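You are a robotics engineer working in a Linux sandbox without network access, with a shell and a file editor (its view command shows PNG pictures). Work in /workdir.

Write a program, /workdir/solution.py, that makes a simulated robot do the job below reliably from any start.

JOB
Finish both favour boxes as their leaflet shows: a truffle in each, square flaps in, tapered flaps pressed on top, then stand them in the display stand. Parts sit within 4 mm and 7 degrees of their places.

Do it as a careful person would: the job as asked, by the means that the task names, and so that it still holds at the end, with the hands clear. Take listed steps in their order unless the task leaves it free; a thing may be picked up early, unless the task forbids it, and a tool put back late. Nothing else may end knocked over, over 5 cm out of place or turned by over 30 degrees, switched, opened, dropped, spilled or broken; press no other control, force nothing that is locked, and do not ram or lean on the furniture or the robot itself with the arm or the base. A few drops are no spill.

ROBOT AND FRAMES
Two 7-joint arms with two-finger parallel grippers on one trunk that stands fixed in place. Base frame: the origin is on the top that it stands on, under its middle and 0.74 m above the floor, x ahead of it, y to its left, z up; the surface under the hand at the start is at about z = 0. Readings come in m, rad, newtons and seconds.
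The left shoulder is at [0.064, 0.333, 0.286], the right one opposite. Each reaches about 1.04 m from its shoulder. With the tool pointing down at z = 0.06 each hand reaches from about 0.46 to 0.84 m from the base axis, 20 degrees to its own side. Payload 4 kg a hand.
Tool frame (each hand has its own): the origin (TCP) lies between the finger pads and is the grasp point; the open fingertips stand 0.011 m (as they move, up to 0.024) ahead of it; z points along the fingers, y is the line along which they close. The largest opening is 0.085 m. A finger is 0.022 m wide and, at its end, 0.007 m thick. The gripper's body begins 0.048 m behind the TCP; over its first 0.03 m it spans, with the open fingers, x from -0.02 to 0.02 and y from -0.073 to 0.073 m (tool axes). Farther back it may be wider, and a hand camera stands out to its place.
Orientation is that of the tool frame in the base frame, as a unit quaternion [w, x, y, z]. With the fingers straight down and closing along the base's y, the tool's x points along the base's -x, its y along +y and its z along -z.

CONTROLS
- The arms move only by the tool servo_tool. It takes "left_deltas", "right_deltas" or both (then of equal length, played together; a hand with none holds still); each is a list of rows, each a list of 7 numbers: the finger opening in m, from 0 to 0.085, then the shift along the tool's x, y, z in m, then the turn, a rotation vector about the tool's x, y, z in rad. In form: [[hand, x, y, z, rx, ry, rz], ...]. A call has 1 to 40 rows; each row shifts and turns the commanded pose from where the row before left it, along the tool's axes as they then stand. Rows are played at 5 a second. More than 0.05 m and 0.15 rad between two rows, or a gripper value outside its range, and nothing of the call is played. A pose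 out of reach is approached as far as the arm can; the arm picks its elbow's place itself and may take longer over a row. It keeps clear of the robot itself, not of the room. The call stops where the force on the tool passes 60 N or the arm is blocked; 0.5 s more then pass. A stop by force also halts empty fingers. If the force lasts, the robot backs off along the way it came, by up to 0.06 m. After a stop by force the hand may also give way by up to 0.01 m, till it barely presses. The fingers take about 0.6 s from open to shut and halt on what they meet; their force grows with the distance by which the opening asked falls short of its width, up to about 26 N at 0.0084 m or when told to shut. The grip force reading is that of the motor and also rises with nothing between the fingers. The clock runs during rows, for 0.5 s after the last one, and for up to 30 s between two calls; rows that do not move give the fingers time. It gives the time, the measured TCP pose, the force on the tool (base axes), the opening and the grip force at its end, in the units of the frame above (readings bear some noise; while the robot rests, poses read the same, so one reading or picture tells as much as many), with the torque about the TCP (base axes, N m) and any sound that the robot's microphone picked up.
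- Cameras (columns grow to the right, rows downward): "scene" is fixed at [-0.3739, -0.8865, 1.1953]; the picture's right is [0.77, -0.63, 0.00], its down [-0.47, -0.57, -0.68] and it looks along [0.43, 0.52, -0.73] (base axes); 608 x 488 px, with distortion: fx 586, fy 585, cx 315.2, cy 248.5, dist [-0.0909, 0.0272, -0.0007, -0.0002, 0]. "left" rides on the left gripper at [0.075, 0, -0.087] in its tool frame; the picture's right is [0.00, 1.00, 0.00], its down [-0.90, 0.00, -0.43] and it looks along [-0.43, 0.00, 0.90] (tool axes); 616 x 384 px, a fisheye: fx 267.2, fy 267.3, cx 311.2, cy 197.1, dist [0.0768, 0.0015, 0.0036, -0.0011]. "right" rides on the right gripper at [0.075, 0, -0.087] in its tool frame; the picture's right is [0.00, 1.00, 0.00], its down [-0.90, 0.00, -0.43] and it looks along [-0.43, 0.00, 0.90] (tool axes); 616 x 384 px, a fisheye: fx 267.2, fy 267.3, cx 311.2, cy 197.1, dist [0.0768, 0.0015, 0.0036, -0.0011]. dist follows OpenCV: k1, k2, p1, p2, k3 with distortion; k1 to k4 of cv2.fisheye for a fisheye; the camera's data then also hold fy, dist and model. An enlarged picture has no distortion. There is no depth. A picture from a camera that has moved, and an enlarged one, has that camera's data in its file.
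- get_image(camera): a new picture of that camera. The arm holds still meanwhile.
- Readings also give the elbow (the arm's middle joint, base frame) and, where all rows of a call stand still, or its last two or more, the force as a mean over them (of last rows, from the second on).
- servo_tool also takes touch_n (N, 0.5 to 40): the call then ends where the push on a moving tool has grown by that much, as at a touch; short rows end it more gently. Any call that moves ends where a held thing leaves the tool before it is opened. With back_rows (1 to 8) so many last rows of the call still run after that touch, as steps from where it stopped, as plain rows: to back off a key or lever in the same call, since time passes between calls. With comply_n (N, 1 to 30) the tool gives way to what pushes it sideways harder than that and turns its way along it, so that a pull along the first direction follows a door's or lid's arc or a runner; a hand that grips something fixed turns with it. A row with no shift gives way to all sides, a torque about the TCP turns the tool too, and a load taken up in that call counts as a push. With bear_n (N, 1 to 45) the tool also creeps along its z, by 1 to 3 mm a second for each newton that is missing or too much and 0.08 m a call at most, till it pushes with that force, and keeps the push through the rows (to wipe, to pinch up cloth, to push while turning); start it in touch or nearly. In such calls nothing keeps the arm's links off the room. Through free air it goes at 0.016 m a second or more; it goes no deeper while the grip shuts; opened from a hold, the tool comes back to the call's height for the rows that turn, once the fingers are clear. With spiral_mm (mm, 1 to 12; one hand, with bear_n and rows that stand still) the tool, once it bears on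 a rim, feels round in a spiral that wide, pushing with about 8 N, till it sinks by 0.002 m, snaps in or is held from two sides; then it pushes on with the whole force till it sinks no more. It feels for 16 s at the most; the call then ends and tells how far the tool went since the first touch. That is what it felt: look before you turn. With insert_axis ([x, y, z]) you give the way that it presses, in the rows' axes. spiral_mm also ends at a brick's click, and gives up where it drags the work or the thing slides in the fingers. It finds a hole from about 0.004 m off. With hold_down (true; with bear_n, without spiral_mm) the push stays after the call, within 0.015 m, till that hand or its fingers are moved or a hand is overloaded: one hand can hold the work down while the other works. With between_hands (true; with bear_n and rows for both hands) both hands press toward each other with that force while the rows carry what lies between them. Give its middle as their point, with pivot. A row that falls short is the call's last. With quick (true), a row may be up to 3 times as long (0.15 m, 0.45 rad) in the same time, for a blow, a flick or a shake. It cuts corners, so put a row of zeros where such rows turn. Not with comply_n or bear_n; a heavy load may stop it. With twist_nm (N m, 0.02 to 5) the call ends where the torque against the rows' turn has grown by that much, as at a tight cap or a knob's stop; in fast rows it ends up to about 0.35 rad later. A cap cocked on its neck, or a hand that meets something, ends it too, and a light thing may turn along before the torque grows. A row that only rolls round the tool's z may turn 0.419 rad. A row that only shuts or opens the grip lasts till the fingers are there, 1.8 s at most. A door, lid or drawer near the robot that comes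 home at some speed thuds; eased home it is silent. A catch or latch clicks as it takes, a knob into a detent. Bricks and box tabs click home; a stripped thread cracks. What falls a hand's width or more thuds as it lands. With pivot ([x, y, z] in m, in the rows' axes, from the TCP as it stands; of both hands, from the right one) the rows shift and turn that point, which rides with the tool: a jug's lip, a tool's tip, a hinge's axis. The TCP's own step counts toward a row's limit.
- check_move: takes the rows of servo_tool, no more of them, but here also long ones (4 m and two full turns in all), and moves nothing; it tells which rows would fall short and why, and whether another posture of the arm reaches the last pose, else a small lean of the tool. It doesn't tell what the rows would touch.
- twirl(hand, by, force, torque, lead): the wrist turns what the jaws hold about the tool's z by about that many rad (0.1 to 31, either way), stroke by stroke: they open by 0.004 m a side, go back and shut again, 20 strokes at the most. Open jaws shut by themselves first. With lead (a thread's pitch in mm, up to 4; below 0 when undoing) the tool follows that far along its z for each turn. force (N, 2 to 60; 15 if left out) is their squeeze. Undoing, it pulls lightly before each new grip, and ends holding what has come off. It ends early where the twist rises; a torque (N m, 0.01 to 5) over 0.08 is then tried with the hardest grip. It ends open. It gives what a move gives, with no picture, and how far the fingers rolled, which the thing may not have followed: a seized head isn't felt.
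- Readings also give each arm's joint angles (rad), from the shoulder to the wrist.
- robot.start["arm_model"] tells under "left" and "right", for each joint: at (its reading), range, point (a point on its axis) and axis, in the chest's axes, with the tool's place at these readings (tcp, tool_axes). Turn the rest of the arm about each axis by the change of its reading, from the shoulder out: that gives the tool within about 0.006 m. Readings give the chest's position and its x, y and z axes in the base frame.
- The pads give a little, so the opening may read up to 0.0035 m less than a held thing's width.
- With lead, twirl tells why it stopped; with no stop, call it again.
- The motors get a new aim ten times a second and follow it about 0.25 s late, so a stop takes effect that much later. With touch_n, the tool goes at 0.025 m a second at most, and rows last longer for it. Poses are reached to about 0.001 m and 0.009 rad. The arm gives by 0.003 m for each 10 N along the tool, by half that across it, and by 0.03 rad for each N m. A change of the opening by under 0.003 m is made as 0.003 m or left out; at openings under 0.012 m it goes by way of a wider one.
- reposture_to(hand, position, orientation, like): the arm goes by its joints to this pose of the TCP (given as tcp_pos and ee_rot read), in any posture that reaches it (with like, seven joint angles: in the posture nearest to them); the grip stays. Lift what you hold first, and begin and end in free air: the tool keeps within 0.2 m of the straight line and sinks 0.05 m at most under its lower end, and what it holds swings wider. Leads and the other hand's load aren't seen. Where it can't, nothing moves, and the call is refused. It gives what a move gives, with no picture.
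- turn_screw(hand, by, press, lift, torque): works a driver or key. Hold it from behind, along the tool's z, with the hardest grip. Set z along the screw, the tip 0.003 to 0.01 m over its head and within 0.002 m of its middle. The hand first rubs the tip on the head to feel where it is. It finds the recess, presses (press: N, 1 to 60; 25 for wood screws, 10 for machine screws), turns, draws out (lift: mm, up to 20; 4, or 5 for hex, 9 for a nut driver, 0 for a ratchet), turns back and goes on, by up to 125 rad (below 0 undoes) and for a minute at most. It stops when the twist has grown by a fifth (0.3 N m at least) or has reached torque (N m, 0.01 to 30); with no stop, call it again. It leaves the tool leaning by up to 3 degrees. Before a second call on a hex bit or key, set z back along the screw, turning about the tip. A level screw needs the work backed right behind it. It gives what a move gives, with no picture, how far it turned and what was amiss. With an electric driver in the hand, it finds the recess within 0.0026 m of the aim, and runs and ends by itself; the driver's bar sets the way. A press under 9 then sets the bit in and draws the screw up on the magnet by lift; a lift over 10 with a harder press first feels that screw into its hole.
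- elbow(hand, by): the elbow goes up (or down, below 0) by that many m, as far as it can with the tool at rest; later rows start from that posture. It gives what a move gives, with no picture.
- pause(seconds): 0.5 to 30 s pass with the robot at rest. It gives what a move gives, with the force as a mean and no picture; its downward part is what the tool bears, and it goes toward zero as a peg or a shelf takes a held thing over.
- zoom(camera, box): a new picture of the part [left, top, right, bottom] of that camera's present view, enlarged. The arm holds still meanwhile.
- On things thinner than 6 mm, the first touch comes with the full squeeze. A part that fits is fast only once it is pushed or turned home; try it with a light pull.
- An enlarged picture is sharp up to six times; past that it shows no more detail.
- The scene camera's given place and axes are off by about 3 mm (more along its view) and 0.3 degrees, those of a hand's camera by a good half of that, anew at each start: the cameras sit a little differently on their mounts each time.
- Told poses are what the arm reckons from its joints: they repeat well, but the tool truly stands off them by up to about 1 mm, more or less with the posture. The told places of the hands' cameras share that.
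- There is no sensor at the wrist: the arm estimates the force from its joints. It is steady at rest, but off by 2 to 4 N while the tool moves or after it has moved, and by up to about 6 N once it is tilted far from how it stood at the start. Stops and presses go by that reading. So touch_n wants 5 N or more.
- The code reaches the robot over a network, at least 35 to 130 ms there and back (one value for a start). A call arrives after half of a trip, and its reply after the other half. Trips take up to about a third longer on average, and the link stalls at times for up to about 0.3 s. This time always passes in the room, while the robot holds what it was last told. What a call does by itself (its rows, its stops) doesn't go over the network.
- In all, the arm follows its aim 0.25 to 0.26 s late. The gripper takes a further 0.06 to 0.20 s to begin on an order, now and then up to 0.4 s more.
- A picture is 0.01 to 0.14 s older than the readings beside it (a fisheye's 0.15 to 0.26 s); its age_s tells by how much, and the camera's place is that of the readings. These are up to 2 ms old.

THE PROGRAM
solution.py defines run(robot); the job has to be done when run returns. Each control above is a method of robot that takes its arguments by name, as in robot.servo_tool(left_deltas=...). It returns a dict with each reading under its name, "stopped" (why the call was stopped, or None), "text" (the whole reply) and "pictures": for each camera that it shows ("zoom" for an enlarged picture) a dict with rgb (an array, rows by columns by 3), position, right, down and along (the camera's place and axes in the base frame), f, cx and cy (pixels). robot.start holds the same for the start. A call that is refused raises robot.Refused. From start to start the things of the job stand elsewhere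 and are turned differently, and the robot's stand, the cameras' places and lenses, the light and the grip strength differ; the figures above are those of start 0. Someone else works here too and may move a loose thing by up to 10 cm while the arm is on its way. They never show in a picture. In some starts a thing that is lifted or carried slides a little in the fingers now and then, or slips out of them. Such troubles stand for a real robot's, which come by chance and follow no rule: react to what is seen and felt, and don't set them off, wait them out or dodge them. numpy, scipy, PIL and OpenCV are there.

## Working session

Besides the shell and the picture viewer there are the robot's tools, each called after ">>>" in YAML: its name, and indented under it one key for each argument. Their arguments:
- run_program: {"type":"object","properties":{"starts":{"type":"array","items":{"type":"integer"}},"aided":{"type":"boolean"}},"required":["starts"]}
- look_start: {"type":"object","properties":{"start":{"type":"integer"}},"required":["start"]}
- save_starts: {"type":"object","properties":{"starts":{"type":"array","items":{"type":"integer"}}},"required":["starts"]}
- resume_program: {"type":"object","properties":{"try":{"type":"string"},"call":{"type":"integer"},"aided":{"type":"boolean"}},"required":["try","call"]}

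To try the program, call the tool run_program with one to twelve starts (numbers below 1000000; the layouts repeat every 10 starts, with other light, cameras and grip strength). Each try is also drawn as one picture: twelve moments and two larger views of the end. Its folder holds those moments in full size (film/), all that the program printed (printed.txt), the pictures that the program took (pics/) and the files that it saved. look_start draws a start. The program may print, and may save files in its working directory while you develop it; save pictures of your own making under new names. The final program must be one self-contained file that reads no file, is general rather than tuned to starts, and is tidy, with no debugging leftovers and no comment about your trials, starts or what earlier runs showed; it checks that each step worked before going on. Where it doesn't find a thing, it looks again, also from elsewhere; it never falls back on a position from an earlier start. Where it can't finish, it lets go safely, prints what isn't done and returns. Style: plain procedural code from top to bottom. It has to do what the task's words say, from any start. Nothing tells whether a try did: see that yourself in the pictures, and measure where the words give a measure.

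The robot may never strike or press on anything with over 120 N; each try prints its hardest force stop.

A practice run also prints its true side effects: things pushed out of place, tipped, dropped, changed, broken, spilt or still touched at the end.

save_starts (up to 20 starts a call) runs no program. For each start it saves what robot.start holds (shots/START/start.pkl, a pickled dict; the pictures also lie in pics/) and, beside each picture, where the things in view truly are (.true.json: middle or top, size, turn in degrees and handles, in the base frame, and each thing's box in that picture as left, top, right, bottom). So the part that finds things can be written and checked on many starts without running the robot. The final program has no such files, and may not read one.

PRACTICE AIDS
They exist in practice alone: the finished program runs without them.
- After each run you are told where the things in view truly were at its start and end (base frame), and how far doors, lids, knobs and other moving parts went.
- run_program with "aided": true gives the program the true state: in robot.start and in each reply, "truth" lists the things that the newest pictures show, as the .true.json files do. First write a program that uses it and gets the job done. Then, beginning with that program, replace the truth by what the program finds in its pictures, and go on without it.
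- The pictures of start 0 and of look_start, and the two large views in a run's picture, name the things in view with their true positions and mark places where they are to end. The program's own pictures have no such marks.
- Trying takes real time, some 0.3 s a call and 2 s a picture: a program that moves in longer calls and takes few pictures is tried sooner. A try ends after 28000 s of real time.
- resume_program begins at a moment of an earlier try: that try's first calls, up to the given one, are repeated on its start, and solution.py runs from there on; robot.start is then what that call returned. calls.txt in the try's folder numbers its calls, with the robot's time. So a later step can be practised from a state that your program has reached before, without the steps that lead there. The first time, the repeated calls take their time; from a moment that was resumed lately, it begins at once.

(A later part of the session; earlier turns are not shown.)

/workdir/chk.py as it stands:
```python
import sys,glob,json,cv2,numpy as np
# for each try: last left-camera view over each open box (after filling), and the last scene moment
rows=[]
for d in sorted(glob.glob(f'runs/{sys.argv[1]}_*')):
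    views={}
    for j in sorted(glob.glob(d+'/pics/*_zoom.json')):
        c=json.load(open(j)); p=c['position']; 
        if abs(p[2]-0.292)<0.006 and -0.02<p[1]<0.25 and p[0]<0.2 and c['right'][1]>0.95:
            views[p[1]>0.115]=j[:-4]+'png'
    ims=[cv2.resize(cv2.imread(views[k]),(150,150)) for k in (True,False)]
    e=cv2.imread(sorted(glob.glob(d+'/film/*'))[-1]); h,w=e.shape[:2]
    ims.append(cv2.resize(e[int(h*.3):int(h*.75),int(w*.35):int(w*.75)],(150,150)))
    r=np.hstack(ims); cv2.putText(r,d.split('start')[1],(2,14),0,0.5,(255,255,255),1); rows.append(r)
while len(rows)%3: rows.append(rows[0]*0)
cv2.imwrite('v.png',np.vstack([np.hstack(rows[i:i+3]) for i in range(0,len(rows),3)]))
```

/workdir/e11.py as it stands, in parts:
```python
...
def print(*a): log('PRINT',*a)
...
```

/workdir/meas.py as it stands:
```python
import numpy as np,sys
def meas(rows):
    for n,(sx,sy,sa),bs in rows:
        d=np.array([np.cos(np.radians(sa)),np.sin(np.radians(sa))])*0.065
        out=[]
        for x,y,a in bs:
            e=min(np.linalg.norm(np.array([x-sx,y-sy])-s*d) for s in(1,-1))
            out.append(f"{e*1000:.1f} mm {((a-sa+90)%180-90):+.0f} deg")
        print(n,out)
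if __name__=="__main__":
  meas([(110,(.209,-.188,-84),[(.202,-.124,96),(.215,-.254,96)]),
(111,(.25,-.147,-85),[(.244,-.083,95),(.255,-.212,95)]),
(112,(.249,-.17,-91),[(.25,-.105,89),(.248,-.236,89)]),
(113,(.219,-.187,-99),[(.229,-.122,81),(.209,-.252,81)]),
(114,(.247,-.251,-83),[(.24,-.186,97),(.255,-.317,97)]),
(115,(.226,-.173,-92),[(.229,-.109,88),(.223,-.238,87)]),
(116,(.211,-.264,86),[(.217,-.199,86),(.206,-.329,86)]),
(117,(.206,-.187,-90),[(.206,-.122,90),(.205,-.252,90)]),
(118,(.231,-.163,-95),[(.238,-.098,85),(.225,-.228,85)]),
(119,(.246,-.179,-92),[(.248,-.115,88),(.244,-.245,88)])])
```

```bash
cd /workdir; python3 chk.py 037; python3 - <<'EOF'
from meas import meas
meas([(5120,(.209,-.188,-84),[(.202,-.123,96),(.216,-.252,96)]),
(5231,(.25,-.147,-85),[(.243,-.082,95),(.255,-.212,95)]),
(5342,(.249,-.17,-91),[(.251,-.106,90),(.247,-.236,89)]),
(5453,(.219,-.187,-99),[(.228,-.122,81),(.21,-.252,81)]),
(5564,(.247,-.251,-83),[(.239,-.187,97),(.256,-.317,97)]),
(5675,(.226,-.173,-92),[(.228,-.108,88),(.224,-.239,87)]),
(5786,(.211,-.264,86),[(.216,-.2,86),(.206,-.33,86)]),
(5897,(.206,-.187,-90),[(.206,-.123,90),(.205,-.253,90)]),
(5908,(.231,-.163,-95),[(.238,-.098,84),(.225,-.229,85)]),
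(6019,(.246,-.179,-92),[(.249,-.114,88),(.244,-.245,88)])])
EOF
for s in 5675 5231 5897; do echo == $s; grep -n reposture runs/037_start$s/calls.txt | head -4; done; cut -c1-60 runs/037_start5675/calls.txt | sed -n 22,110p | tr '\n' ';'; ls runs/037_start5675/pics | grep -v json | tr '\n' ' '; echo; ls runs/037_start5231/pics | grep -v json | head -30| tr '\n' ' '; echo; ls runs/037_start5897/pics | grep -v json | head -30| tr '\n' ' '
```

```text
5120 ['0.4 mm +0 deg', '0.7 mm +0 deg']
5231 ['1.4 mm +0 deg', '0.7 mm +0 deg']
5342 ['1.3 mm +1 deg', '1.3 mm +0 deg']
5453 ['1.4 mm +0 deg', '1.4 mm +0 deg']
5564 ['0.5 mm +0 deg', '1.8 mm +0 deg']
5675 ['0.3 mm +0 deg', '1.1 mm -1 deg']
5786 ['1.0 mm +0 deg', '1.2 mm +0 deg']
5897 ['1.0 mm +0 deg', '1.4 mm +0 deg']
5908 ['1.4 mm -1 deg', '1.3 mm +0 deg']
6019 ['0.7 mm +0 deg', '1.1 mm +0 deg']
== 5675
3:3 12.8 s reposture_to
6:6 21.1 s reposture_to
105:105 170.0 s reposture_to
189:189 292.0 s reposture_to
== 5231
3:3 12.5 s reposture_to
6:6 20.7 s reposture_to
122:122 206.7 s reposture_to
206:206 329.0 s reposture_to
== 5897
3:3 12.4 s reposture_to
6:6 22.2 s reposture_to
93:93 161.0 s reposture_to
177:177 283.0 s reposture_to
22 41.9 s check_move;23 44.5 s servo_tool;24 44.6 s zoom;25 44.7 s check_move;26 48.5 s servo_tool;27 48.6 s get_image;28 49.7 s check_move;29 52.5 s servo_tool;30 55.0 s servo_tool;31 55.1 s zoom;32 57.5 s servo_tool;33 57.6 s zoom;34 59.8 s servo_tool;35 61.3 s servo_tool;36 61.4 s check_move;37 68.5 s servo_tool;38 68.6 s check_move;39 68.7 s check_move;40 71.3 s servo_tool;41 71.3 s zoom;42 71.5 s check_move;43 72.7 s servo_tool;44 74.7 s servo_tool;45 76.0 s servo_tool;46 77.4 s servo_tool;47 77.5 s check_move;48 82.8 s servo_tool;49 82.9 s zoom;50 83.1 s check_move;51 85.2 s servo_tool;52 85.3 s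 zoom;53 85.5 s check_move;54 89.2 s servo_tool;55 89.3 s get_image;56 90.4 s check_move;57 95.3 s servo_tool;58 97.9 s servo_tool;59 98.0 s zoom;60 100.4 s servo_tool;61 100.4 s zoom;62 102.6 s servo_tool;63 104.0 s servo_tool;64 104.0 s check_move;65 110.4 s servo_tool;66 110.5 s check_move;67 110.5 s check_move;68 112.5 s servo_tool;69 112.5 s check_move;70 117.9 s servo_tool;71 118.0 s zoom;72 118.1 s check_move;73 121.9 s servo_tool;74 122.0 s get_image;75 122.0 s check_move;76 124.2 s servo_tool;77 124.3 s get_image;78 124.3 s check_move;79 128.1 s servo_tool;80 128.2 s get_image;81 129.2 s check_move;82 131.8 s servo_tool;83 134.3 s servo_tool;84 134.4 s zoom;85 136.8 s servo_tool;86 136.9 s zoom;87 139.3 s servo_tool;88 140.8 s servo_tool;89 140.9 s check_move;90 146.7 s servo_tool;91 146.7 s check_move;92 146.8 s check_move;93 149.3 s servo_tool;94 149.4 s zoom;95 149.6 s check_move;96 150.8 s servo_tool;97 152.5 s servo_tool;98 153.9 s servo_tool;99 155.2 s servo_tool;100 155.3 s check_move;101 160.7 s servo_tool;102 160.7 s zoom;103 160.9 s check_move;104 167.1 s servo_tool;105 170.0 s reposture_to;106 170.1 s check_move;107 175.6 s servo_tool;108 175.7 s zoom;109 175.8 s check_move;110 180.0 s servo_tool;000_left.png 000_right.png 000_scene.png 013_left.png 016_left.png 017_zoom.png 018_zoom.png 024_zoom.png 028_zoom.png 031_zoom.png 035_left.png 040_zoom.png 042_zoom.png 052_zoom.png 062_zoom.png 065_zoom.png 069_left.png 074_zoom.png 077_zoom.png 089_zoom.png 092_left.png 096_left.png 099_left.png 104_zoom.png 106_zoom.png 116_zoom.png 125_zoom.png 132_zoom.png 136_zoom.png 139_zoom.png 150_zoom.png 154_zoom.png 165_zoom.png 168_zoom.png 181_zoom.png 184_zoom.png 198_zoom.png 201_zoom.png 209_zoom.png 211_zoom.png 212_zoom.png 226_zoom.png 227_zoom.png 229_zoom.png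 230_zoom.png 236_zoom.png 243_zoom.png 251_zoom.png 253_zoom.png 254_zoom.png 267_zoom.png 268_zoom.png 270_zoom.png 271_zoom.png 278_zoom.png 
000_left.png 000_right.png 000_scene.png 013_left.png 016_left.png 017_zoom.png 018_zoom.png 024_zoom.png 028_zoom.png 031_zoom.png 035_left.png 040_zoom.png 042_zoom.png 052_left.png 057_zoom.png 060_zoom.png 071_zoom.png 082_zoom.png 085_zoom.png 089_left.png 094_zoom.png 096_zoom.png 106_left.png 111_zoom.png 116_zoom.png 119_left.png 124_zoom.png 126_zoom.png 135_zoom.png 144_zoom.png 
000_left.png 000_right.png 000_scene.png 013_left.png 016_left.png 017_zoom.png 018_zoom.png 024_zoom.png 028_zoom.png 031_zoom.png 035_left.png 040_zoom.png 042_zoom.png 052_zoom.png 062_zoom.png 065_zoom.png 069_left.png 074_zoom.png 076_zoom.png 082_zoom.png 085_left.png 090_zoom.png 092_zoom.png 102_zoom.png 111_zoom.png 118_zoom.png 122_zoom.png 125_zoom.png 136_zoom.png 140_zoom.png 
```

View /workdir/v.png

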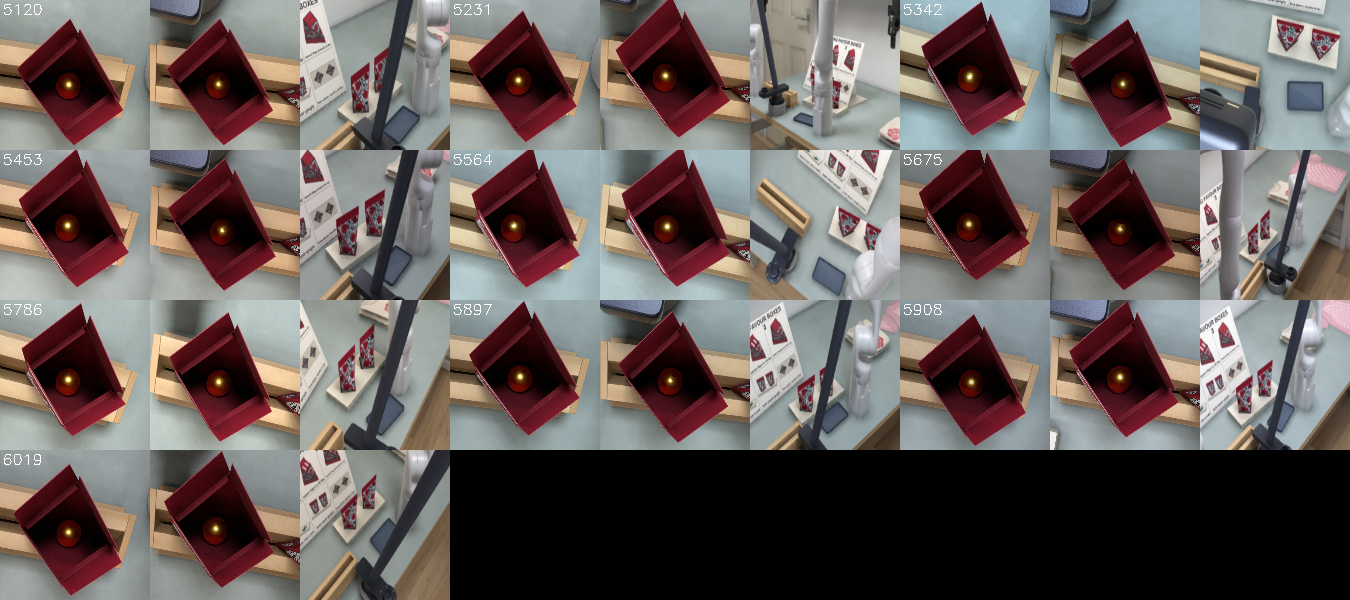

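```bash
cd /workdir && python3 - <<'EOF'
import cv2,numpy as np
sets={'037_start5675':['069_left','092_left','096_left','099_left'],'037_start5231':['089_left','106_left','119_left','052_left'],'037_start5897':['069_left','074_zoom','076_zoom','085_left'],'036_start119':None}
import glob
sets['036_start119']=[p.split('/')[-1][:-4] for p in sorted(glob.glob('runs/036_start119/pics/*_left.png'))][3:]
print(sets)
rows=[]
for d,ns in sets.items():
    ims=[]
    for n in ns[:6]:
        im=cv2.resize(cv2.imread(f'runs/{d}/pics/{n}.png'),(308,192)); cv2.putText(im,d[4:]+' '+n,(2,14),0,0.45,(0,255,255),1); ims.append(im)
    while len(ims)<6: ims.append(ims[0]*0)
    rows.append(np.hstack(ims))
cv2.imwrite('v2.png',np.vstack(rows))
EOF
```

```text
{'037_start5675': ['069_left', '092_left', '096_left', '099_left'], '037_start5231': ['089_left', '106_left', '119_left', '052_left'], '037_start5897': ['069_left', '074_zoom', '076_zoom', '085_left'], '036_start119': ['034_left', '054_left', '088_left', '108_left', '111_left', '114_left']}
```

View /workdir/v2.png

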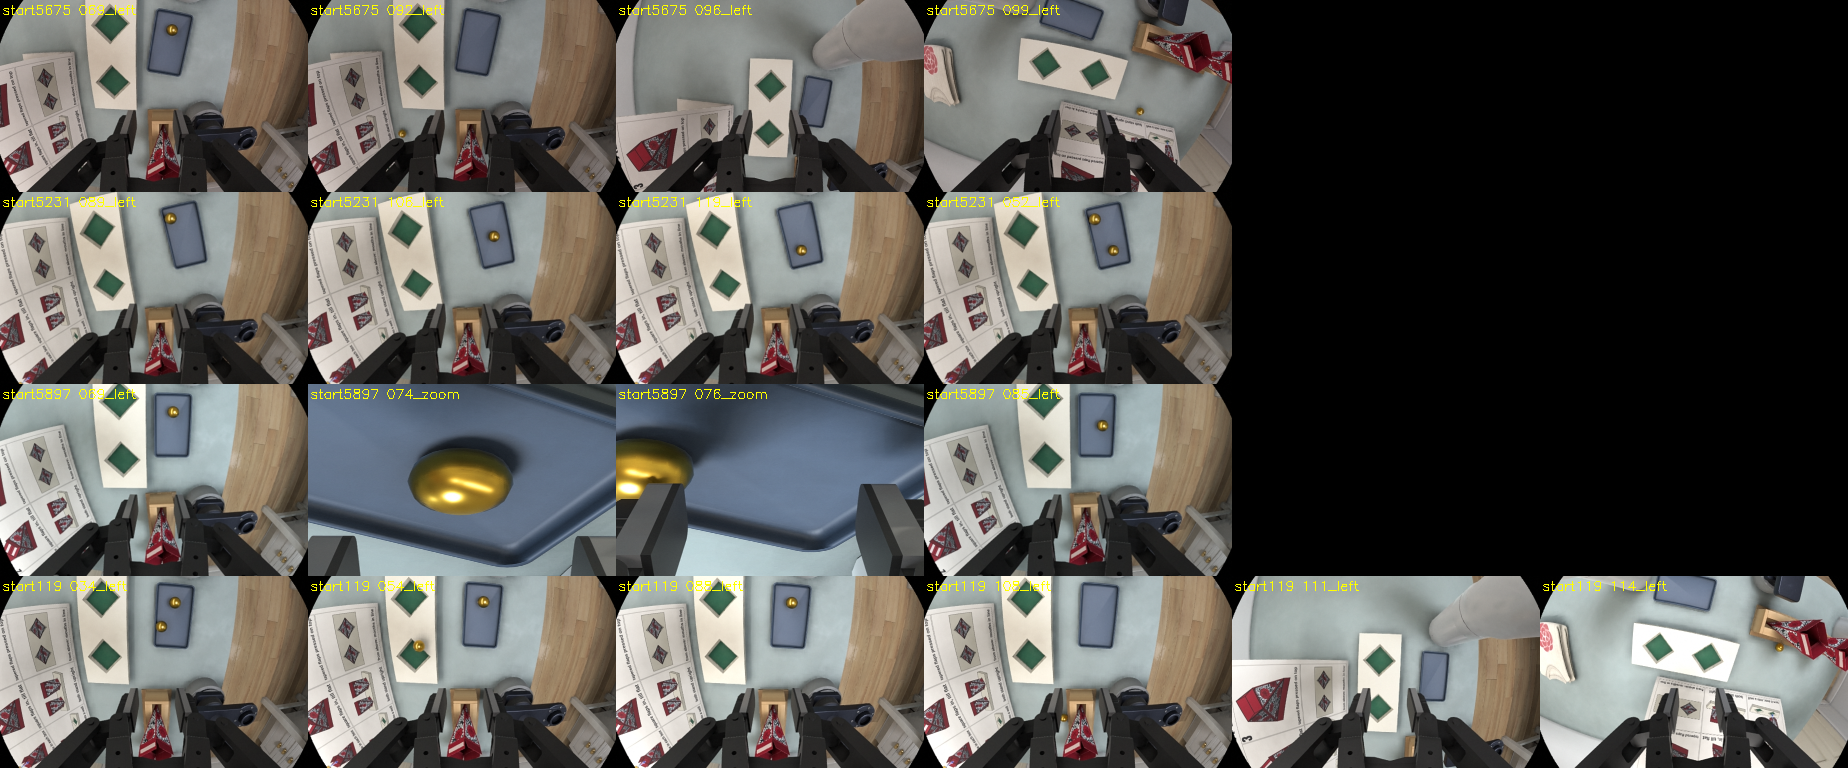

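>>> run_program:
  starts: [71300,82411,93522,104633,215744,326855,437966,548077,659188,760299]

```text
start 71300: the program ran to its end; ended at 375 s after 232 calls; force stops 0; side effects: none; picture: runs/038_start71300/film.png
truly, at the start (base frame, m): display stand middle [0.209, -0.188, 0.011], turned -84.0 degrees; favour box middle [0.11, 0.181, 0.07], turned -87.0 degrees; wrapped truffle middle [0.079, -0.161, 0.015], turned -96.0 degrees; favour box middle [0.116, 0.051, 0.07], turned -87.0 degrees; wrapped truffle middle [0.041, -0.249, 0.015], turned 18.0 degrees; favour box leaflet middle [0.412, 0.061, 0.133], turned -89.0 degrees; second favour box back square flap middle [0.135, 0.035, 0.143], turned to 6.0 degrees (shut 90.0, open 6.0); second favour box back tapered flap middle [0.136, 0.072, 0.143], turned to -15.0 degrees (shut 90.0, open -15.0); second favour box front tapered flap middle [0.098, 0.03, 0.144], turned to -16.0 degrees (shut 90.0, open -16.0); folded cream t-shirt middle [0.312, -0.655, 0.031], turned -89.0 degrees; folded cream t-shirt middle [0.315, -0.651, 0.01], turned -91.0 degrees; first favour box back square flap middle [0.129, 0.165, 0.143], turned to 6.0 degrees (shut 90.0, open 6.0); first favour box back tapered flap middle [0.131, 0.202, 0.143], turned to -15.0 degrees (shut 90.0, open -15.0); first favour box front tapered flap middle [0.093, 0.16, 0.144], turned to -16.0 degrees (shut 90.0, open -16.0); box cradle middle [0.112, 0.116, 0.029], turned -87.0 degrees; first favour box front square flap middle [0.094, 0.197, 0.144], turned to 5.0 degrees (shut 90.0, open 5.0)
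truly, at the end (base frame, m): display stand middle [0.209, -0.188, 0.011], turned -84.0 degrees; favour box middle [0.203, -0.124, 0.073], turned 96.0 degrees; favour box middle [0.215, -0.253, 0.073], turned 95.0 degrees; wrapped truffle middle [0.213, -0.238, 0.023], turned 10.0 degrees; folded cream t-shirt middle [0.312, -0.655, 0.031], turned -89.0 degrees; folded cream t-shirt middle [0.315, -0.651, 0.01], turned -91.0 degrees
truly, parts that move: second favour box back square flap turns from 90 (shut) to 6 (open) degrees: 6 at the start, 6 to 90.1 on the way, 89.6 at the end; second favour box back tapered flap turns from 90 (shut) to -15 (open) degrees: -15 at the start, -15 to 90 on the way, 89.7 at the end; second favour box front tapered flap turns from 90 (shut) to -16 (open) degrees: -16 at the start, -16.3 to 90.4 on the way, 89.7 at the end; first favour box back square flap turns from 90 (shut) to 6 (open) degrees: 6 at the start, 6 to 91 on the way, 89.7 at the end; first favour box back tapered flap turns from 90 (shut) to -15 (open) degrees: -15 at the start, -15 to 90 on the way, 89.7 at the end; first favour box front tapered flap turns from 90 (shut) to -16 (open) degrees: -16 at the start, -16 to 90.5 on the way, 89.7 at the end; first favour box front square flap turns from 90 (shut) to 5 (open) degrees: 5 at the start, 5 to 91 on the way, 89.7 at the end; second favour box front square flap turns from 90 (shut) to 5 (open) degrees: 5 at the start, 5 to 91 on the way, 90.7 at the end
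Trying again: the truffle is no longer in its place.
Both boxes are filled, closed and standing in the stand.

start 82411: the program ran to its end; ended at 397 s after 249 calls; force stops 0; side effects: none; picture: runs/038_start82411/film.png
truly, at the start (base frame, m): display stand middle [0.25, -0.147, 0.011], turned -85.0 degrees; favour box middle [0.113, 0.193, 0.07], turned -88.0 degrees; wrapped truffle middle [0.07, -0.144, 0.015], turned 148.0 degrees; favour box middle [0.118, 0.063, 0.07], turned -88.0 degrees; wrapped truffle middle [0.099, -0.229, 0.015], turned 109.0 degrees; favour box leaflet middle [0.436, -0.043, 0.133], turned -91.0 degrees; second favour box back square flap middle [0.137, 0.047, 0.143], turned to 6.0 degrees (shut 90.0, open 6.0); second favour box back tapered flap middle [0.139, 0.084, 0.143], turned to -15.0 degrees (shut 90.0, open -15.0); second favour box front tapered flap middle [0.101, 0.042, 0.144], turned to -16.0 degrees (shut 90.0, open -16.0); second favour box front square flap middle [0.103, 0.079, 0.144], turned to 5.0 degrees (shut 90.0, open 5.0); folded cream t-shirt middle [0.312, -0.655, 0.031], turned -89.0 degrees; folded cream t-shirt middle [0.315, -0.651, 0.01], turned -91.0 degrees; first favour box back square flap middle [0.132, 0.177, 0.143], turned to 6.0 degrees (shut 90.0, open 6.0); first favour box back tapered flap middle [0.134, 0.214, 0.143], turned to -15.0 degrees (shut 90.0, open -15.0); first favour box front tapered flap middle [0.095, 0.172, 0.144], turned to -16.0 degrees (shut 90.0, open -16.0); first favour box front square flap middle [0.097, 0.209, 0.144], turned to 5.0 degrees (shut 90.0, open 5.0)
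truly, at the end (base frame, m): display stand middle [0.25, -0.147, 0.011], turned -85.0 degrees; favour box middle [0.243, -0.084, 0.073], turned 95.0 degrees; favour box middle [0.256, -0.213, 0.073], turned 95.0 degrees; wrapped truffle middle [0.255, -0.197, 0.023], turned -98.0 degrees; folded cream t-shirt middle [0.312, -0.655, 0.031], turned -89.0 degrees; folded cream t-shirt middle [0.315, -0.651, 0.01], turned -91.0 degrees
truly, parts that move: second favour box back square flap turns from 90 (shut) to 6 (open) degrees: 6 at the start, 6 to 91 on the way, 89.7 at the end; second favour box back tapered flap turns from 90 (shut) to -15 (open) degrees: -15 at the start, -15.2 to 90.5 on the way, 89.7 at the end; second favour box front tapered flap turns from 90 (shut) to -16 (open) degrees: -16 at the start, -16.1 to 90.1 on the way, 89.7 at the end; second favour box front square flap turns from 90 (shut) to 5 (open) degrees: 5 at the start, 5 to 91 on the way, 89.7 at the end; first favour box back square flap turns from 90 (shut) to 6 (open) degrees: 6 at the start, 6 to 90.1 on the way, 89.6 at the end; first favour box back tapered flap turns from 90 (shut) to -15 (open) degrees: -15 at the start, -15.1 to 90 on the way, 89.7 at the end; first favour box front tapered flap turns from 90 (shut) to -16 (open) degrees: -16 at the start, -16.7 to 90.4 on the way, 89.7 at the end; first favour box front square flap turns from 90 (shut) to 5 (open) degrees: 5 at the start, 5 to 91 on the way, 90.7 at the end
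Both boxes are filled, closed and standing in the stand.

start 93522: the program ran to its end; ended at 361 s after 219 calls; force stops 0; side effects: none; picture: runs/038_start93522/film.png
truly, at the start (base frame, m): display stand middle [0.249, -0.17, 0.011], turned -91.0 degrees; favour box middle [0.122, 0.191, 0.07], turned -94.0 degrees; wrapped truffle middle [0.117, -0.179, 0.015], turned -80.0 degrees; favour box middle [0.113, 0.061, 0.07], turned -94.0 degrees; wrapped truffle middle [0.117, -0.231, 0.015], turned -157.0 degrees; favour box leaflet middle [0.44, -0.027, 0.133], turned -89.0 degrees; second favour box back square flap middle [0.13, 0.043, 0.143], turned to 6.0 degrees (shut 90.0, open 6.0); second favour box back tapered flap middle [0.136, 0.079, 0.143], turned to -15.0 degrees (shut 90.0, open -15.0); second favour box front tapered flap middle [0.093, 0.042, 0.144], turned to -16.0 degrees (shut 90.0, open -16.0); second favour box front square flap middle [0.099, 0.079, 0.144], turned to 5.0 degrees (shut 90.0, open 5.0); first favour box back square flap middle [0.139, 0.173, 0.143], turned to 6.0 degrees (shut 90.0, open 6.0); first favour box back tapered flap middle [0.145, 0.209, 0.143], turned to -15.0 degrees (shut 90.0, open -15.0); folded cream t-shirt middle [0.312, -0.655, 0.031], turned -89.0 degrees; first favour box front tapered flap middle [0.102, 0.172, 0.144], turned to -16.0 degrees (shut 90.0, open -16.0); folded cream t-shirt middle [0.315, -0.651, 0.01], turned -91.0 degrees; first favour box front square flap middle [0.108, 0.208, 0.144], turned to 5.0 degrees (shut 90.0, open 5.0)
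truly, at the end (base frame, m): display stand middle [0.249, -0.17, 0.011], turned -91.0 degrees; favour box middle [0.251, -0.107, 0.073], turned 89.0 degrees; favour box middle [0.248, -0.236, 0.073], turned 89.0 degrees; wrapped truffle middle [0.25, -0.219, 0.023], turned 90.0 degrees; folded cream t-shirt middle [0.312, -0.655, 0.031], turned -89.0 degrees; folded cream t-shirt middle [0.315, -0.651, 0.01], turned -91.0 degrees
truly, parts that move: second favour box back square flap turns from 90 (shut) to 6 (open) degrees: 6 at the start, 6 to 90.2 on the way, 89.6 at the end; second favour box back tapered flap turns from 90 (shut) to -15 (open) degrees: -15 at the start, -15 to 90 on the way, 89.7 at the end; second favour box front tapered flap turns from 90 (shut) to -16 (open) degrees: -16 at the start, -16.1 to 90.4 on the way, 89.7 at the end; second favour box front square flap turns from 90 (shut) to 5 (open) degrees: 5 at the start, 5 to 91 on the way, 90.7 at the end; first favour box back square flap turns from 90 (shut) to 6 (open) degrees: 6 at the start, 6 to 91 on the way, 89.7 at the end; first favour box back tapered flap turns from 90 (shut) to -15 (open) degrees: -15 at the start, -18.3 to 90.5 on the way, 89.7 at the end; first favour box front tapered flap turns from 90 (shut) to -16 (open) degrees: -16 at the start, -17.4 to 90.4 on the way, 89.7 at the end; first favour box front square flap turns from 90 (shut) to 5 (open) degrees: 5 at the start, 5 to 91 on the way, 89.7 at the end
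Both boxes are filled, closed and standing in the stand.

start 104633: the program ran to its end; ended at 350 s after 219 calls; force stops 0; side effects: none; picture: runs/038_start104633/film.png
truly, at the start (base frame, m): display stand middle [0.219, -0.187, 0.011], turned -99.0 degrees; favour box middle [0.111, 0.175, 0.07], turned -90.0 degrees; wrapped truffle middle [0.069, -0.168, 0.015], turned -47.0 degrees; favour box middle [0.111, 0.045, 0.07], turned -90.0 degrees; wrapped truffle middle [0.078, -0.251, 0.015], turned 5.0 degrees; favour box leaflet middle [0.422, 0.009, 0.133], turned -91.0 degrees; second favour box back square flap middle [0.129, 0.029, 0.143], turned to 6.0 degrees (shut 90.0, open 6.0); second favour box back tapered flap middle [0.133, 0.065, 0.143], turned to -15.0 degrees (shut 90.0, open -15.0); second favour box front tapered flap middle [0.093, 0.025, 0.144], turned to -16.0 degrees (shut 90.0, open -16.0); second favour box front square flap middle [0.097, 0.062, 0.144], turned to 5.0 degrees (shut 90.0, open 5.0); first favour box back square flap middle [0.129, 0.159, 0.143], turned to 6.0 degrees (shut 90.0, open 6.0); first favour box back tapered flap middle [0.133, 0.195, 0.143], turned to -15.0 degrees (shut 90.0, open -15.0); first favour box front tapered flap middle [0.093, 0.155, 0.144], turned to -16.0 degrees (shut 90.0, open -16.0); folded cream t-shirt middle [0.312, -0.655, 0.031], turned -89.0 degrees; first favour box front square flap middle [0.097, 0.192, 0.144], turned to 5.0 degrees (shut 90.0, open 5.0); folded cream t-shirt middle [0.315, -0.651, 0.01], turned -91.0 degrees
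truly, at the end (base frame, m): display stand middle [0.219, -0.187, 0.011], turned -99.0 degrees; favour box middle [0.227, -0.123, 0.073], turned 81.0 degrees; favour box middle [0.208, -0.251, 0.073], turned 82.0 degrees; wrapped truffle middle [0.21, -0.233, 0.024], turned 41.0 degrees; folded cream t-shirt middle [0.312, -0.655, 0.031], turned -89.0 degrees; folded cream t-shirt middle [0.315, -0.651, 0.01], turned -91.0 degrees
truly, parts that move: second favour box back square flap turns from 90 (shut) to 6 (open) degrees: 6 at the start, 6 to 90.2 on the way, 89.6 at the end; second favour box back tapered flap turns from 90 (shut) to -15 (open) degrees: -15 at the start, -15 to 89.9 on the way, 89.7 at the end; second favour box front tapered flap turns from 90 (shut) to -16 (open) degrees: -16 at the start, -16.3 to 90.4 on the way, 89.7 at the end; second favour box front square flap turns from 90 (shut) to 5 (open) degrees: 5 at the start, 5 to 91 on the way, 90.7 at the end; first favour box back square flap turns from 90 (shut) to 6 (open) degrees: 6 at the start, 6 to 91 on the way, 90.7 at the end; first favour box back tapered flap turns from 90 (shut) to -15 (open) degrees: -15 at the start, -16.7 to 90.4 on the way, 89.7 at the end; first favour box front tapered flap turns from 90 (shut) to -16 (open) degrees: -16 at the start, -18.1 to 90.1 on the way, 89.7 at the end; first favour box front square flap turns from 90 (shut) to 5 (open) degrees: 5 at the start, 5 to 90.1 on the way, 89.6 at the end
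Both boxes are filled, closed and standing in the stand.

start 215744: the program ran to its end; ended at 350 s after 219 calls; force stops 0; side effects: none; picture: runs/038_start215744/film.png
truly, at the start (base frame, m): display stand middle [0.247, -0.251, 0.011], turned -83.0 degrees; favour box middle [0.152, 0.176, 0.07], turned -93.0 degrees; wrapped truffle middle [0.031, -0.179, 0.015], turned 20.0 degrees; favour box middle [0.146, 0.046, 0.07], turned -93.0 degrees; wrapped truffle middle [0.113, -0.265, 0.011], turned -160.0 degrees; favour box leaflet middle [0.444, -0.047, 0.133], turned -94.0 degrees; second favour box back square flap middle [0.164, 0.029, 0.143], turned to 6.0 degrees (shut 90.0, open 6.0); second favour box back tapered flap middle [0.169, 0.065, 0.143], turned to -15.0 degrees (shut 90.0, open -15.0); second favour box front tapered flap middle [0.127, 0.027, 0.144], turned to -16.0 degrees (shut 90.0, open -16.0); second favour box front square flap middle [0.132, 0.063, 0.144], turned to 5.0 degrees (shut 90.0, open 5.0); first favour box back square flap middle [0.17, 0.159, 0.143], turned to 6.0 degrees (shut 90.0, open 6.0); folded cream t-shirt middle [0.312, -0.655, 0.031], turned -89.0 degrees; first favour box back tapered flap middle [0.175, 0.195, 0.143], turned to -15.0 degrees (shut 90.0, open -15.0); folded cream t-shirt middle [0.315, -0.651, 0.01], turned -91.0 degrees; first favour box front tapered flap middle [0.133, 0.157, 0.144], turned to -16.0 degrees (shut 90.0, open -16.0); first favour box front square flap middle [0.138, 0.193, 0.144], turned to 5.0 degrees (shut 90.0, open 5.0)
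truly, at the end (base frame, m): display stand middle [0.247, -0.251, 0.011], turned -83.0 degrees; favour box middle [0.239, -0.187, 0.073], turned 97.0 degrees; favour box middle [0.255, -0.316, 0.073], turned 97.0 degrees; wrapped truffle middle [0.254, -0.3, 0.025], turned 153.0 degrees; folded cream t-shirt middle [0.312, -0.655, 0.031], turned -89.0 degrees; folded cream t-shirt middle [0.315, -0.651, 0.01], turned -91.0 degrees
truly, parts that move: second favour box back square flap turns from 90 (shut) to 6 (open) degrees: 6 at the start, 6 to 91 on the way, 90.7 at the end; second favour box back tapered flap turns from 90 (shut) to -15 (open) degrees: -15 at the start, -22.2 to 90.5 on the way, 89.7 at the end; second favour box front tapered flap turns from 90 (shut) to -16 (open) degrees: -16 at the start, -18.4 to 90.1 on the way, 89.7 at the end; second favour box front square flap turns from 90 (shut) to 5 (open) degrees: 5 at the start, 5 to 90.2 on the way, 89.6 at the end; first favour box back square flap turns from 90 (shut) to 6 (open) degrees: 6 at the start, 6 to 91 on the way, 90.7 at the end; first favour box back tapered flap turns from 90 (shut) to -15 (open) degrees: -15 at the start, -22.2 to 90.4 on the way, 89.7 at the end; first favour box front tapered flap turns from 90 (shut) to -16 (open) degrees: -16 at the start, -16.7 to 90.1 on the way, 89.7 at the end; first favour box front square flap turns from 90 (shut) to 5 (open) degrees: 5 at the start, 5 to 90.1 on the way, 89.6 at the end
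Both boxes are filled, closed and standing in the stand.

start 326855: the program ran to its end; ended at 357 s after 221 calls; force stops 0; side effects: none; picture: runs/038_start326855/film.png
truly, at the start (base frame, m): display stand middle [0.226, -0.173, 0.011], turned -92.0 degrees; favour box middle [0.111, 0.175, 0.07], turned -90.0 degrees; wrapped truffle middle [0.104, -0.164, 0.015], turned -60.0 degrees; favour box middle [0.111, 0.045, 0.07], turned -90.0 degrees; wrapped truffle middle [0.094, -0.222, 0.015], turned -20.0 degrees; favour box leaflet middle [0.442, 0.015, 0.133], turned -95.0 degrees; second favour box back square flap middle [0.129, 0.029, 0.143], turned to 6.0 degrees (shut 90.0, open 6.0); second favour box back tapered flap middle [0.133, 0.065, 0.143], turned to -15.0 degrees (shut 90.0, open -15.0); second favour box front tapered flap middle [0.093, 0.025, 0.144], turned to -16.0 degrees (shut 90.0, open -16.0); second favour box front square flap middle [0.096, 0.062, 0.144], turned to 5.0 degrees (shut 90.0, open 5.0); truffle tray middle [0.099, -0.193, 0.006], turned -100.0 degrees; first favour box back square flap middle [0.129, 0.159, 0.143], turned to 6.0 degrees (shut 90.0, open 6.0); first favour box back tapered flap middle [0.133, 0.195, 0.143], turned to -15.0 degrees (shut 90.0, open -15.0); first favour box front tapered flap middle [0.093, 0.155, 0.144], turned to -16.0 degrees (shut 90.0, open -16.0); folded cream t-shirt middle [0.312, -0.655, 0.031], turned -89.0 degrees; folded cream t-shirt middle [0.315, -0.651, 0.01], turned -91.0 degrees
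truly, at the end (base frame, m): display stand middle [0.226, -0.173, 0.011], turned -92.0 degrees; favour box middle [0.229, -0.109, 0.073], turned 87.0 degrees; favour box middle [0.224, -0.239, 0.073], turned 87.0 degrees; wrapped truffle middle [0.219, -0.228, 0.023], turned 19.0 degrees; folded cream t-shirt middle [0.312, -0.655, 0.031], turned -89.0 degrees; folded cream t-shirt middle [0.315, -0.651, 0.01], turned -91.0 degrees
truly, parts that move: second favour box back square flap turns from 90 (shut) to 6 (open) degrees: 6 at the start, 6 to 90.2 on the way, 89.6 at the end; second favour box back tapered flap turns from 90 (shut) to -15 (open) degrees: -15 at the start, -15 to 90 on the way, 89.7 at the end; second favour box front tapered flap turns from 90 (shut) to -16 (open) degrees: -16 at the start, -16 to 90.4 on the way, 89.7 at the end; second favour box front square flap turns from 90 (shut) to 5 (open) degrees: 5 at the start, 5 to 91 on the way, 90.7 at the end; first favour box back square flap turns from 90 (shut) to 6 (open) degrees: 6 at the start, 6 to 91 on the way, 90.7 at the end; first favour box back tapered flap turns from 90 (shut) to -15 (open) degrees: -15 at the start, -15.1 to 90.4 on the way, 89.7 at the end; first favour box front tapered flap turns from 90 (shut) to -16 (open) degrees: -16 at the start, -16 to 90 on the way, 89.7 at the end; first favour box front square flap turns from 90 (shut) to 5 (open) degrees: 5 at the start, 5 to 90.1 on the way, 89.6 at the end
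Both boxes are filled, closed and standing in the stand.

start 437966: the program ran to its end; ended at 367 s after 220 calls; force stops 0; side effects: none; picture: runs/038_start437966/film.png
truly, at the start (base frame, m): display stand middle [0.211, -0.264, 0.011], turned 86.0 degrees; favour box middle [0.152, 0.177, 0.07], turned -93.0 degrees; wrapped truffle middle [0.045, -0.166, 0.015], turned -62.0 degrees; favour box middle [0.144, 0.047, 0.07], turned -93.0 degrees; wrapped truffle middle [0.057, -0.224, 0.015], turned 151.0 degrees; favour box leaflet middle [0.418, -0.022, 0.133], turned -82.0 degrees; second favour box back square flap middle [0.162, 0.029, 0.143], turned to 6.0 degrees (shut 90.0, open 6.0); second favour box back tapered flap middle [0.167, 0.065, 0.143], turned to -15.0 degrees (shut 90.0, open -15.0); second favour box front tapered flap middle [0.125, 0.028, 0.144], turned to -16.0 degrees (shut 90.0, open -16.0); second favour box front square flap middle [0.131, 0.064, 0.144], turned to 5.0 degrees (shut 90.0, open 5.0); first favour box back square flap middle [0.169, 0.159, 0.143], turned to 6.0 degrees (shut 90.0, open 6.0); first favour box back tapered flap middle [0.175, 0.195, 0.143], turned to -15.0 degrees (shut 90.0, open -15.0); first favour box front tapered flap middle [0.133, 0.158, 0.144], turned to -16.0 degrees (shut 90.0, open -16.0); first favour box front square flap middle [0.138, 0.194, 0.144], turned to 5.0 degrees (shut 90.0, open 5.0); folded cream t-shirt middle [0.312, -0.655, 0.031], turned -89.0 degrees; box cradle middle [0.147, 0.112, 0.029], turned -93.0 degrees
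truly, at the end (base frame, m): display stand middle [0.211, -0.264, 0.011], turned 86.0 degrees; favour box middle [0.216, -0.199, 0.073], turned 85.0 degrees; favour box middle [0.206, -0.329, 0.073], turned 86.0 degrees; wrapped truffle middle [0.209, -0.312, 0.023], turned -96.0 degrees; folded cream t-shirt middle [0.312, -0.655, 0.031], turned -89.0 degrees; folded cream t-shirt middle [0.315, -0.651, 0.01], turned -91.0 degrees
truly, parts that move: second favour box back square flap turns from 90 (shut) to 6 (open) degrees: 6 at the start, 6 to 90.1 on the way, 89.6 at the end; second favour box back tapered flap turns from 90 (shut) to -15 (open) degrees: -15 at the start, -15 to 89.9 on the way, 89.7 at the end; second favour box front tapered flap turns from 90 (shut) to -16 (open) degrees: -16 at the start, -16 to 90.4 on the way, 89.7 at the end; second favour box front square flap turns from 90 (shut) to 5 (open) degrees: 5 at the start, 5 to 91 on the way, 90.7 at the end; first favour box back square flap turns from 90 (shut) to 6 (open) degrees: 6 at the start, 6 to 91 on the way, 89.7 at the end; first favour box back tapered flap turns from 90 (shut) to -15 (open) degrees: -15 at the start, -15 to 90.3 on the way, 89.7 at the end; first favour box front tapered flap turns from 90 (shut) to -16 (open) degrees: -16 at the start, -16.5 to 90.5 on the way, 89.7 at the end; first favour box front square flap turns from 90 (shut) to 5 (open) degrees: 5 at the start, 5 to 91 on the way, 89.7 at the end
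Both boxes are filled, closed and standing in the stand.

start 548077: the program ran to its end; ended at 359 s after 218 calls; force stops 0; side effects: none; picture: runs/038_start548077/film.png
truly, at the start (base frame, m): display stand middle [0.206, -0.187, 0.011], turned -90.0 degrees; favour box middle [0.107, 0.173, 0.07], turned -87.0 degrees; wrapped truffle middle [0.094, -0.166, 0.015], turned -50.0 degrees; favour box middle [0.114, 0.043, 0.07], turned -87.0 degrees; wrapped truffle middle [0.094, -0.225, 0.015], turned -10.0 degrees; favour box leaflet middle [0.426, 0.004, 0.133], turned -84.0 degrees; second favour box back square flap middle [0.133, 0.027, 0.143], turned to 6.0 degrees (shut 90.0, open 6.0); second favour box back tapered flap middle [0.135, 0.064, 0.143], turned to -15.0 degrees (shut 90.0, open -15.0); second favour box front tapered flap middle [0.097, 0.022, 0.144], turned to -16.0 degrees (shut 90.0, open -16.0); second favour box front square flap middle [0.098, 0.058, 0.144], turned to 5.0 degrees (shut 90.0, open 5.0); first favour box back square flap middle [0.126, 0.157, 0.143], turned to 6.0 degrees (shut 90.0, open 6.0); folded cream t-shirt middle [0.312, -0.655, 0.031], turned -89.0 degrees; first favour box back tapered flap middle [0.127, 0.194, 0.143], turned to -15.0 degrees (shut 90.0, open -15.0); first favour box front tapered flap middle [0.09, 0.152, 0.144], turned to -16.0 degrees (shut 90.0, open -16.0); folded cream t-shirt middle [0.315, -0.651, 0.01], turned -91.0 degrees; first favour box front square flap middle [0.091, 0.188, 0.144], turned to 5.0 degrees (shut 90.0, open 5.0)
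truly, at the end (base frame, m): display stand middle [0.206, -0.187, 0.011], turned -90.0 degrees; favour box middle [0.207, -0.123, 0.073], turned 90.0 degrees; favour box middle [0.205, -0.253, 0.073], turned 90.0 degrees; wrapped truffle middle [0.204, -0.235, 0.023], turned -54.0 degrees; folded cream t-shirt middle [0.312, -0.655, 0.031], turned -89.0 degrees; folded cream t-shirt middle [0.315, -0.651, 0.01], turned -91.0 degrees
truly, parts that move: second favour box back square flap turns from 90 (shut) to 6 (open) degrees: 6 at the start, 6 to 90.1 on the way, 89.6 at the end; second favour box back tapered flap turns from 90 (shut) to -15 (open) degrees: -15 at the start, -16.3 to 90 on the way, 89.7 at the end; second favour box front tapered flap turns from 90 (shut) to -16 (open) degrees: -16 at the start, -16 to 90.4 on the way, 89.7 at the end; second favour box front square flap turns from 90 (shut) to 5 (open) degrees: 5 at the start, 5 to 91 on the way, 90.7 at the end; first favour box back square flap turns from 90 (shut) to 6 (open) degrees: 6 at the start, 6 to 90.1 on the way, 89.6 at the end; first favour box back tapered flap turns from 90 (shut) to -15 (open) degrees: -15 at the start, -15.8 to 90 on the way, 89.7 at the end; first favour box front tapered flap turns from 90 (shut) to -16 (open) degrees: -16 at the start, -16 to 90.4 on the way, 89.6 at the end; first favour box front square flap turns from 90 (shut) to 5 (open) degrees: 5 at the start, 5 to 91 on the way, 90.7 at the end
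Both boxes are filled, closed and standing in the stand.

start 659188: the program ran to its end; ended at 357 s after 218 calls; force stops 0; side effects: none; picture: runs/038_start659188/film.png
truly, at the start (base frame, m): display stand middle [0.231, -0.163, 0.011], turned -95.0 degrees; favour box middle [0.11, 0.176, 0.07], turned -90.0 degrees; wrapped truffle middle [0.098, -0.157, 0.015], turned 17.0 degrees; favour box middle [0.11, 0.046, 0.07], turned -90.0 degrees; wrapped truffle middle [0.096, -0.225, 0.015], turned 0.0 degrees; favour box leaflet middle [0.431, -0.036, 0.133], turned -89.0 degrees; folded cream t-shirt middle [0.312, -0.655, 0.031], turned -89.0 degrees; folded cream t-shirt middle [0.315, -0.651, 0.01], turned -91.0 degrees; second favour box back square flap middle [0.128, 0.03, 0.143], turned to 6.0 degrees (shut 90.0, open 6.0); second favour box back tapered flap middle [0.132, 0.066, 0.143], turned to -15.0 degrees (shut 90.0, open -15.0); second favour box front tapered flap middle [0.092, 0.026, 0.144], turned to -16.0 degrees (shut 90.0, open -16.0); second favour box front square flap middle [0.095, 0.063, 0.144], turned to 5.0 degrees (shut 90.0, open 5.0); first favour box back square flap middle [0.128, 0.16, 0.143], turned to 6.0 degrees (shut 90.0, open 6.0); first favour box back tapered flap middle [0.131, 0.196, 0.143], turned to -15.0 degrees (shut 90.0, open -15.0); first favour box front tapered flap middle [0.092, 0.156, 0.144], turned to -16.0 degrees (shut 90.0, open -16.0); first favour box front square flap middle [0.095, 0.193, 0.144], turned to 5.0 degrees (shut 90.0, open 5.0)
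truly, at the end (base frame, m): display stand middle [0.231, -0.163, 0.011], turned -95.0 degrees; favour box middle [0.238, -0.098, 0.073], turned 86.0 degrees; favour box middle [0.225, -0.229, 0.073], turned 85.0 degrees; wrapped truffle middle [0.224, -0.214, 0.023], turned 83.0 degrees; folded cream t-shirt middle [0.312, -0.655, 0.031], turned -89.0 degrees; folded cream t-shirt middle [0.315, -0.651, 0.01], turned -91.0 degrees
truly, parts that move: second favour box back square flap turns from 90 (shut) to 6 (open) degrees: 6 at the start, 6 to 90.1 on the way, 89.6 at the end; second favour box back tapered flap turns from 90 (shut) to -15 (open) degrees: -15 at the start, -15 to 90 on the way, 89.7 at the end; second favour box front tapered flap turns from 90 (shut) to -16 (open) degrees: -16 at the start, -16 to 90.4 on the way, 89.7 at the end; second favour box front square flap turns from 90 (shut) to 5 (open) degrees: 5 at the start, 5 to 91 on the way, 90.7 at the end; first favour box back square flap turns from 90 (shut) to 6 (open) degrees: 6 at the start, 6 to 90.2 on the way, 89.6 at the end; first favour box back tapered flap turns from 90 (shut) to -15 (open) degrees: -15 at the start, -18.2 to 90 on the way, 89.7 at the end; first favour box front tapered flap turns from 90 (shut) to -16 (open) degrees: -16 at the start, -16 to 90.4 on the way, 89.7 at the end; first favour box front square flap turns from 90 (shut) to 5 (open) degrees: 5 at the start, 5 to 91 on the way, 90.7 at the end
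Both boxes are filled, closed and standing in the stand.

start 760299: the program ran to its end; ended at 350 s after 219 calls; force stops 0; side effects: none; picture: runs/038_start760299/film.png
truly, at the start (base frame, m): display stand middle [0.246, -0.179, 0.011], turned -92.0 degrees; favour box middle [0.129, 0.186, 0.07], turned -90.0 degrees; wrapped truffle middle [0.117, -0.178, 0.015], turned -169.0 degrees; favour box middle [0.129, 0.056, 0.07], turned -90.0 degrees; wrapped truffle middle [0.09, -0.229, 0.015], turned -13.0 degrees; favour box leaflet middle [0.436, -0.039, 0.133], turned -93.0 degrees; second favour box back square flap middle [0.147, 0.039, 0.143], turned to 6.0 degrees (shut 90.0, open 6.0); second favour box back tapered flap middle [0.151, 0.076, 0.143], turned to -15.0 degrees (shut 90.0, open -15.0); second favour box front tapered flap middle [0.111, 0.036, 0.144], turned to -16.0 degrees (shut 90.0, open -16.0); second favour box front square flap middle [0.114, 0.072, 0.144], turned to 5.0 degrees (shut 90.0, open 5.0); first favour box back square flap middle [0.147, 0.169, 0.143], turned to 6.0 degrees (shut 90.0, open 6.0); folded cream t-shirt middle [0.312, -0.655, 0.031], turned -89.0 degrees; folded cream t-shirt middle [0.315, -0.651, 0.01], turned -91.0 degrees; first favour box front tapered flap middle [0.111, 0.166, 0.144], turned to -16.0 degrees (shut 90.0, open -16.0); first favour box back tapered flap middle [0.151, 0.206, 0.143], turned to -15.0 degrees (shut 90.0, open -15.0); first favour box front square flap middle [0.115, 0.202, 0.144], turned to 5.0 degrees (shut 90.0, open 5.0)
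truly, at the end (base frame, m): display stand middle [0.246, -0.179, 0.011], turned -92.0 degrees; favour box middle [0.249, -0.114, 0.073], turned 88.0 degrees; favour box middle [0.245, -0.244, 0.073], turned 88.0 degrees; wrapped truffle middle [0.246, -0.227, 0.023], turned 33.0 degrees; folded cream t-shirt middle [0.312, -0.655, 0.031], turned -89.0 degrees; folded cream t-shirt middle [0.315, -0.651, 0.01], turned -91.0 degrees
truly, parts that move: second favour box back square flap turns from 90 (shut) to 6 (open) degrees: 6 at the start, 6 to 90.1 on the way, 89.6 at the end; second favour box back tapered flap turns from 90 (shut) to -15 (open) degrees: -15 at the start, -16.5 to 90.2 on the way, 89.7 at the end; second favour box front tapered flap turns from 90 (shut) to -16 (open) degrees: -16 at the start, -16 to 90.3 on the way, 89.7 at the end; second favour box front square flap turns from 90 (shut) to 5 (open) degrees: 5 at the start, 5 to 91 on the way, 90.7 at the end; first favour box back square flap turns from 90 (shut) to 6 (open) degrees: 6 at the start, 6 to 90.1 on the way, 89.6 at the end; first favour box front tapered flap turns from 90 (shut) to -16 (open) degrees: -16 at the start, -16.5 to 90.4 on the way, 89.7 at the end; first favour box back tapered flap turns from 90 (shut) to -15 (open) degrees: -15 at the start, -16 to 90 on the way, 89.7 at the end; first favour box front square flap turns from 90 (shut) to 5 (open) degrees: 5 at the start, 5 to 91 on the way, 90.7 at the end
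Both boxes are filled, closed and standing in the stand.
```

```bash
cd /workdir; python3 chk.py 038; python3 - <<'EOF'
from meas import meas
meas([(71300,(.209,-.188,-84),[(.203,-.124,96),(.215,-.253,95)]),
(82411,(.25,-.147,-85),[(.243,-.084,95),(.256,-.213,95)]),
(93522,(.249,-.17,-91),[(.251,-.107,89),(.248,-.236,89)]),
(104633,(.219,-.187,-99),[(.227,-.123,81),(.208,-.251,82)]),
(215744,(.247,-.251,-83),[(.239,-.187,97),(.255,-.316,97)]),
(326855,(.226,-.173,-92),[(.229,-.109,87),(.224,-.239,87)]),
(437966,(.211,-.264,86),[(.216,-.199,85),(.206,-.329,86)]),
(548077,(.206,-.187,-90),[(.207,-.123,90),(.205,-.253,90)]),
(659188,(.231,-.163,-95),[(.238,-.098,86),(.225,-.229,85)]),
(760299,(.246,-.179,-92),[(.249,-.114,88),(.245,-.244,88)])])
import cv2,numpy as np,glob
ps=[p for p in sorted(glob.glob('runs/038_start71300/pics/*.png')) if 30<int(p.split('/')[-1][:3])<110]
ims=[]
for p in ps[:18]:
    im=cv2.resize(cv2.imread(p),(240,160)); cv2.putText(im,p.split('/')[-1],(2,14),0,0.45,(0,255,255),1); ims.append(im)
while len(ims)%6: ims.append(ims[0]*0)
cv2.imwrite('v2.png',np.vstack([np.hstack(ims[i:i+6]) for i in range(0,len(ims),6)]))
EOF
cmp solution.py cand_v2.py && cmp solution.py runs/038_start760299/solution.py && echo same; grep -n "open(\|truth\|pickle\|imwrite\|\.json" solution.py; cat runs/03[678]_*/printed.txt | sort | uniq -c
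```

```text
71300 ['1.0 mm +0 deg', '0.9 mm -1 deg']
82411 ['2.2 mm +0 deg', '1.3 mm +0 deg']
93522 ['2.2 mm +0 deg', '1.0 mm +0 deg']
104633 ['2.2 mm +0 deg', '0.9 mm +1 deg']
215744 ['0.5 mm +0 deg', '0.5 mm +0 deg']
326855 ['1.2 mm -1 deg', '1.1 mm -1 deg']
437966 ['0.5 mm -1 deg', '0.5 mm +0 deg']
548077 ['1.4 mm +0 deg', '1.4 mm +0 deg']
659188 ['1.4 mm +1 deg', '1.3 mm +0 deg']
760299 ['0.7 mm +0 deg', '1.3 mm +0 deg']
same
     30 Both boxes are filled, closed and standing in the stand.
      3 Trying again: the held thing slipped out of the fingers.
      3 Trying again: the truffle is no longer in its place.
```

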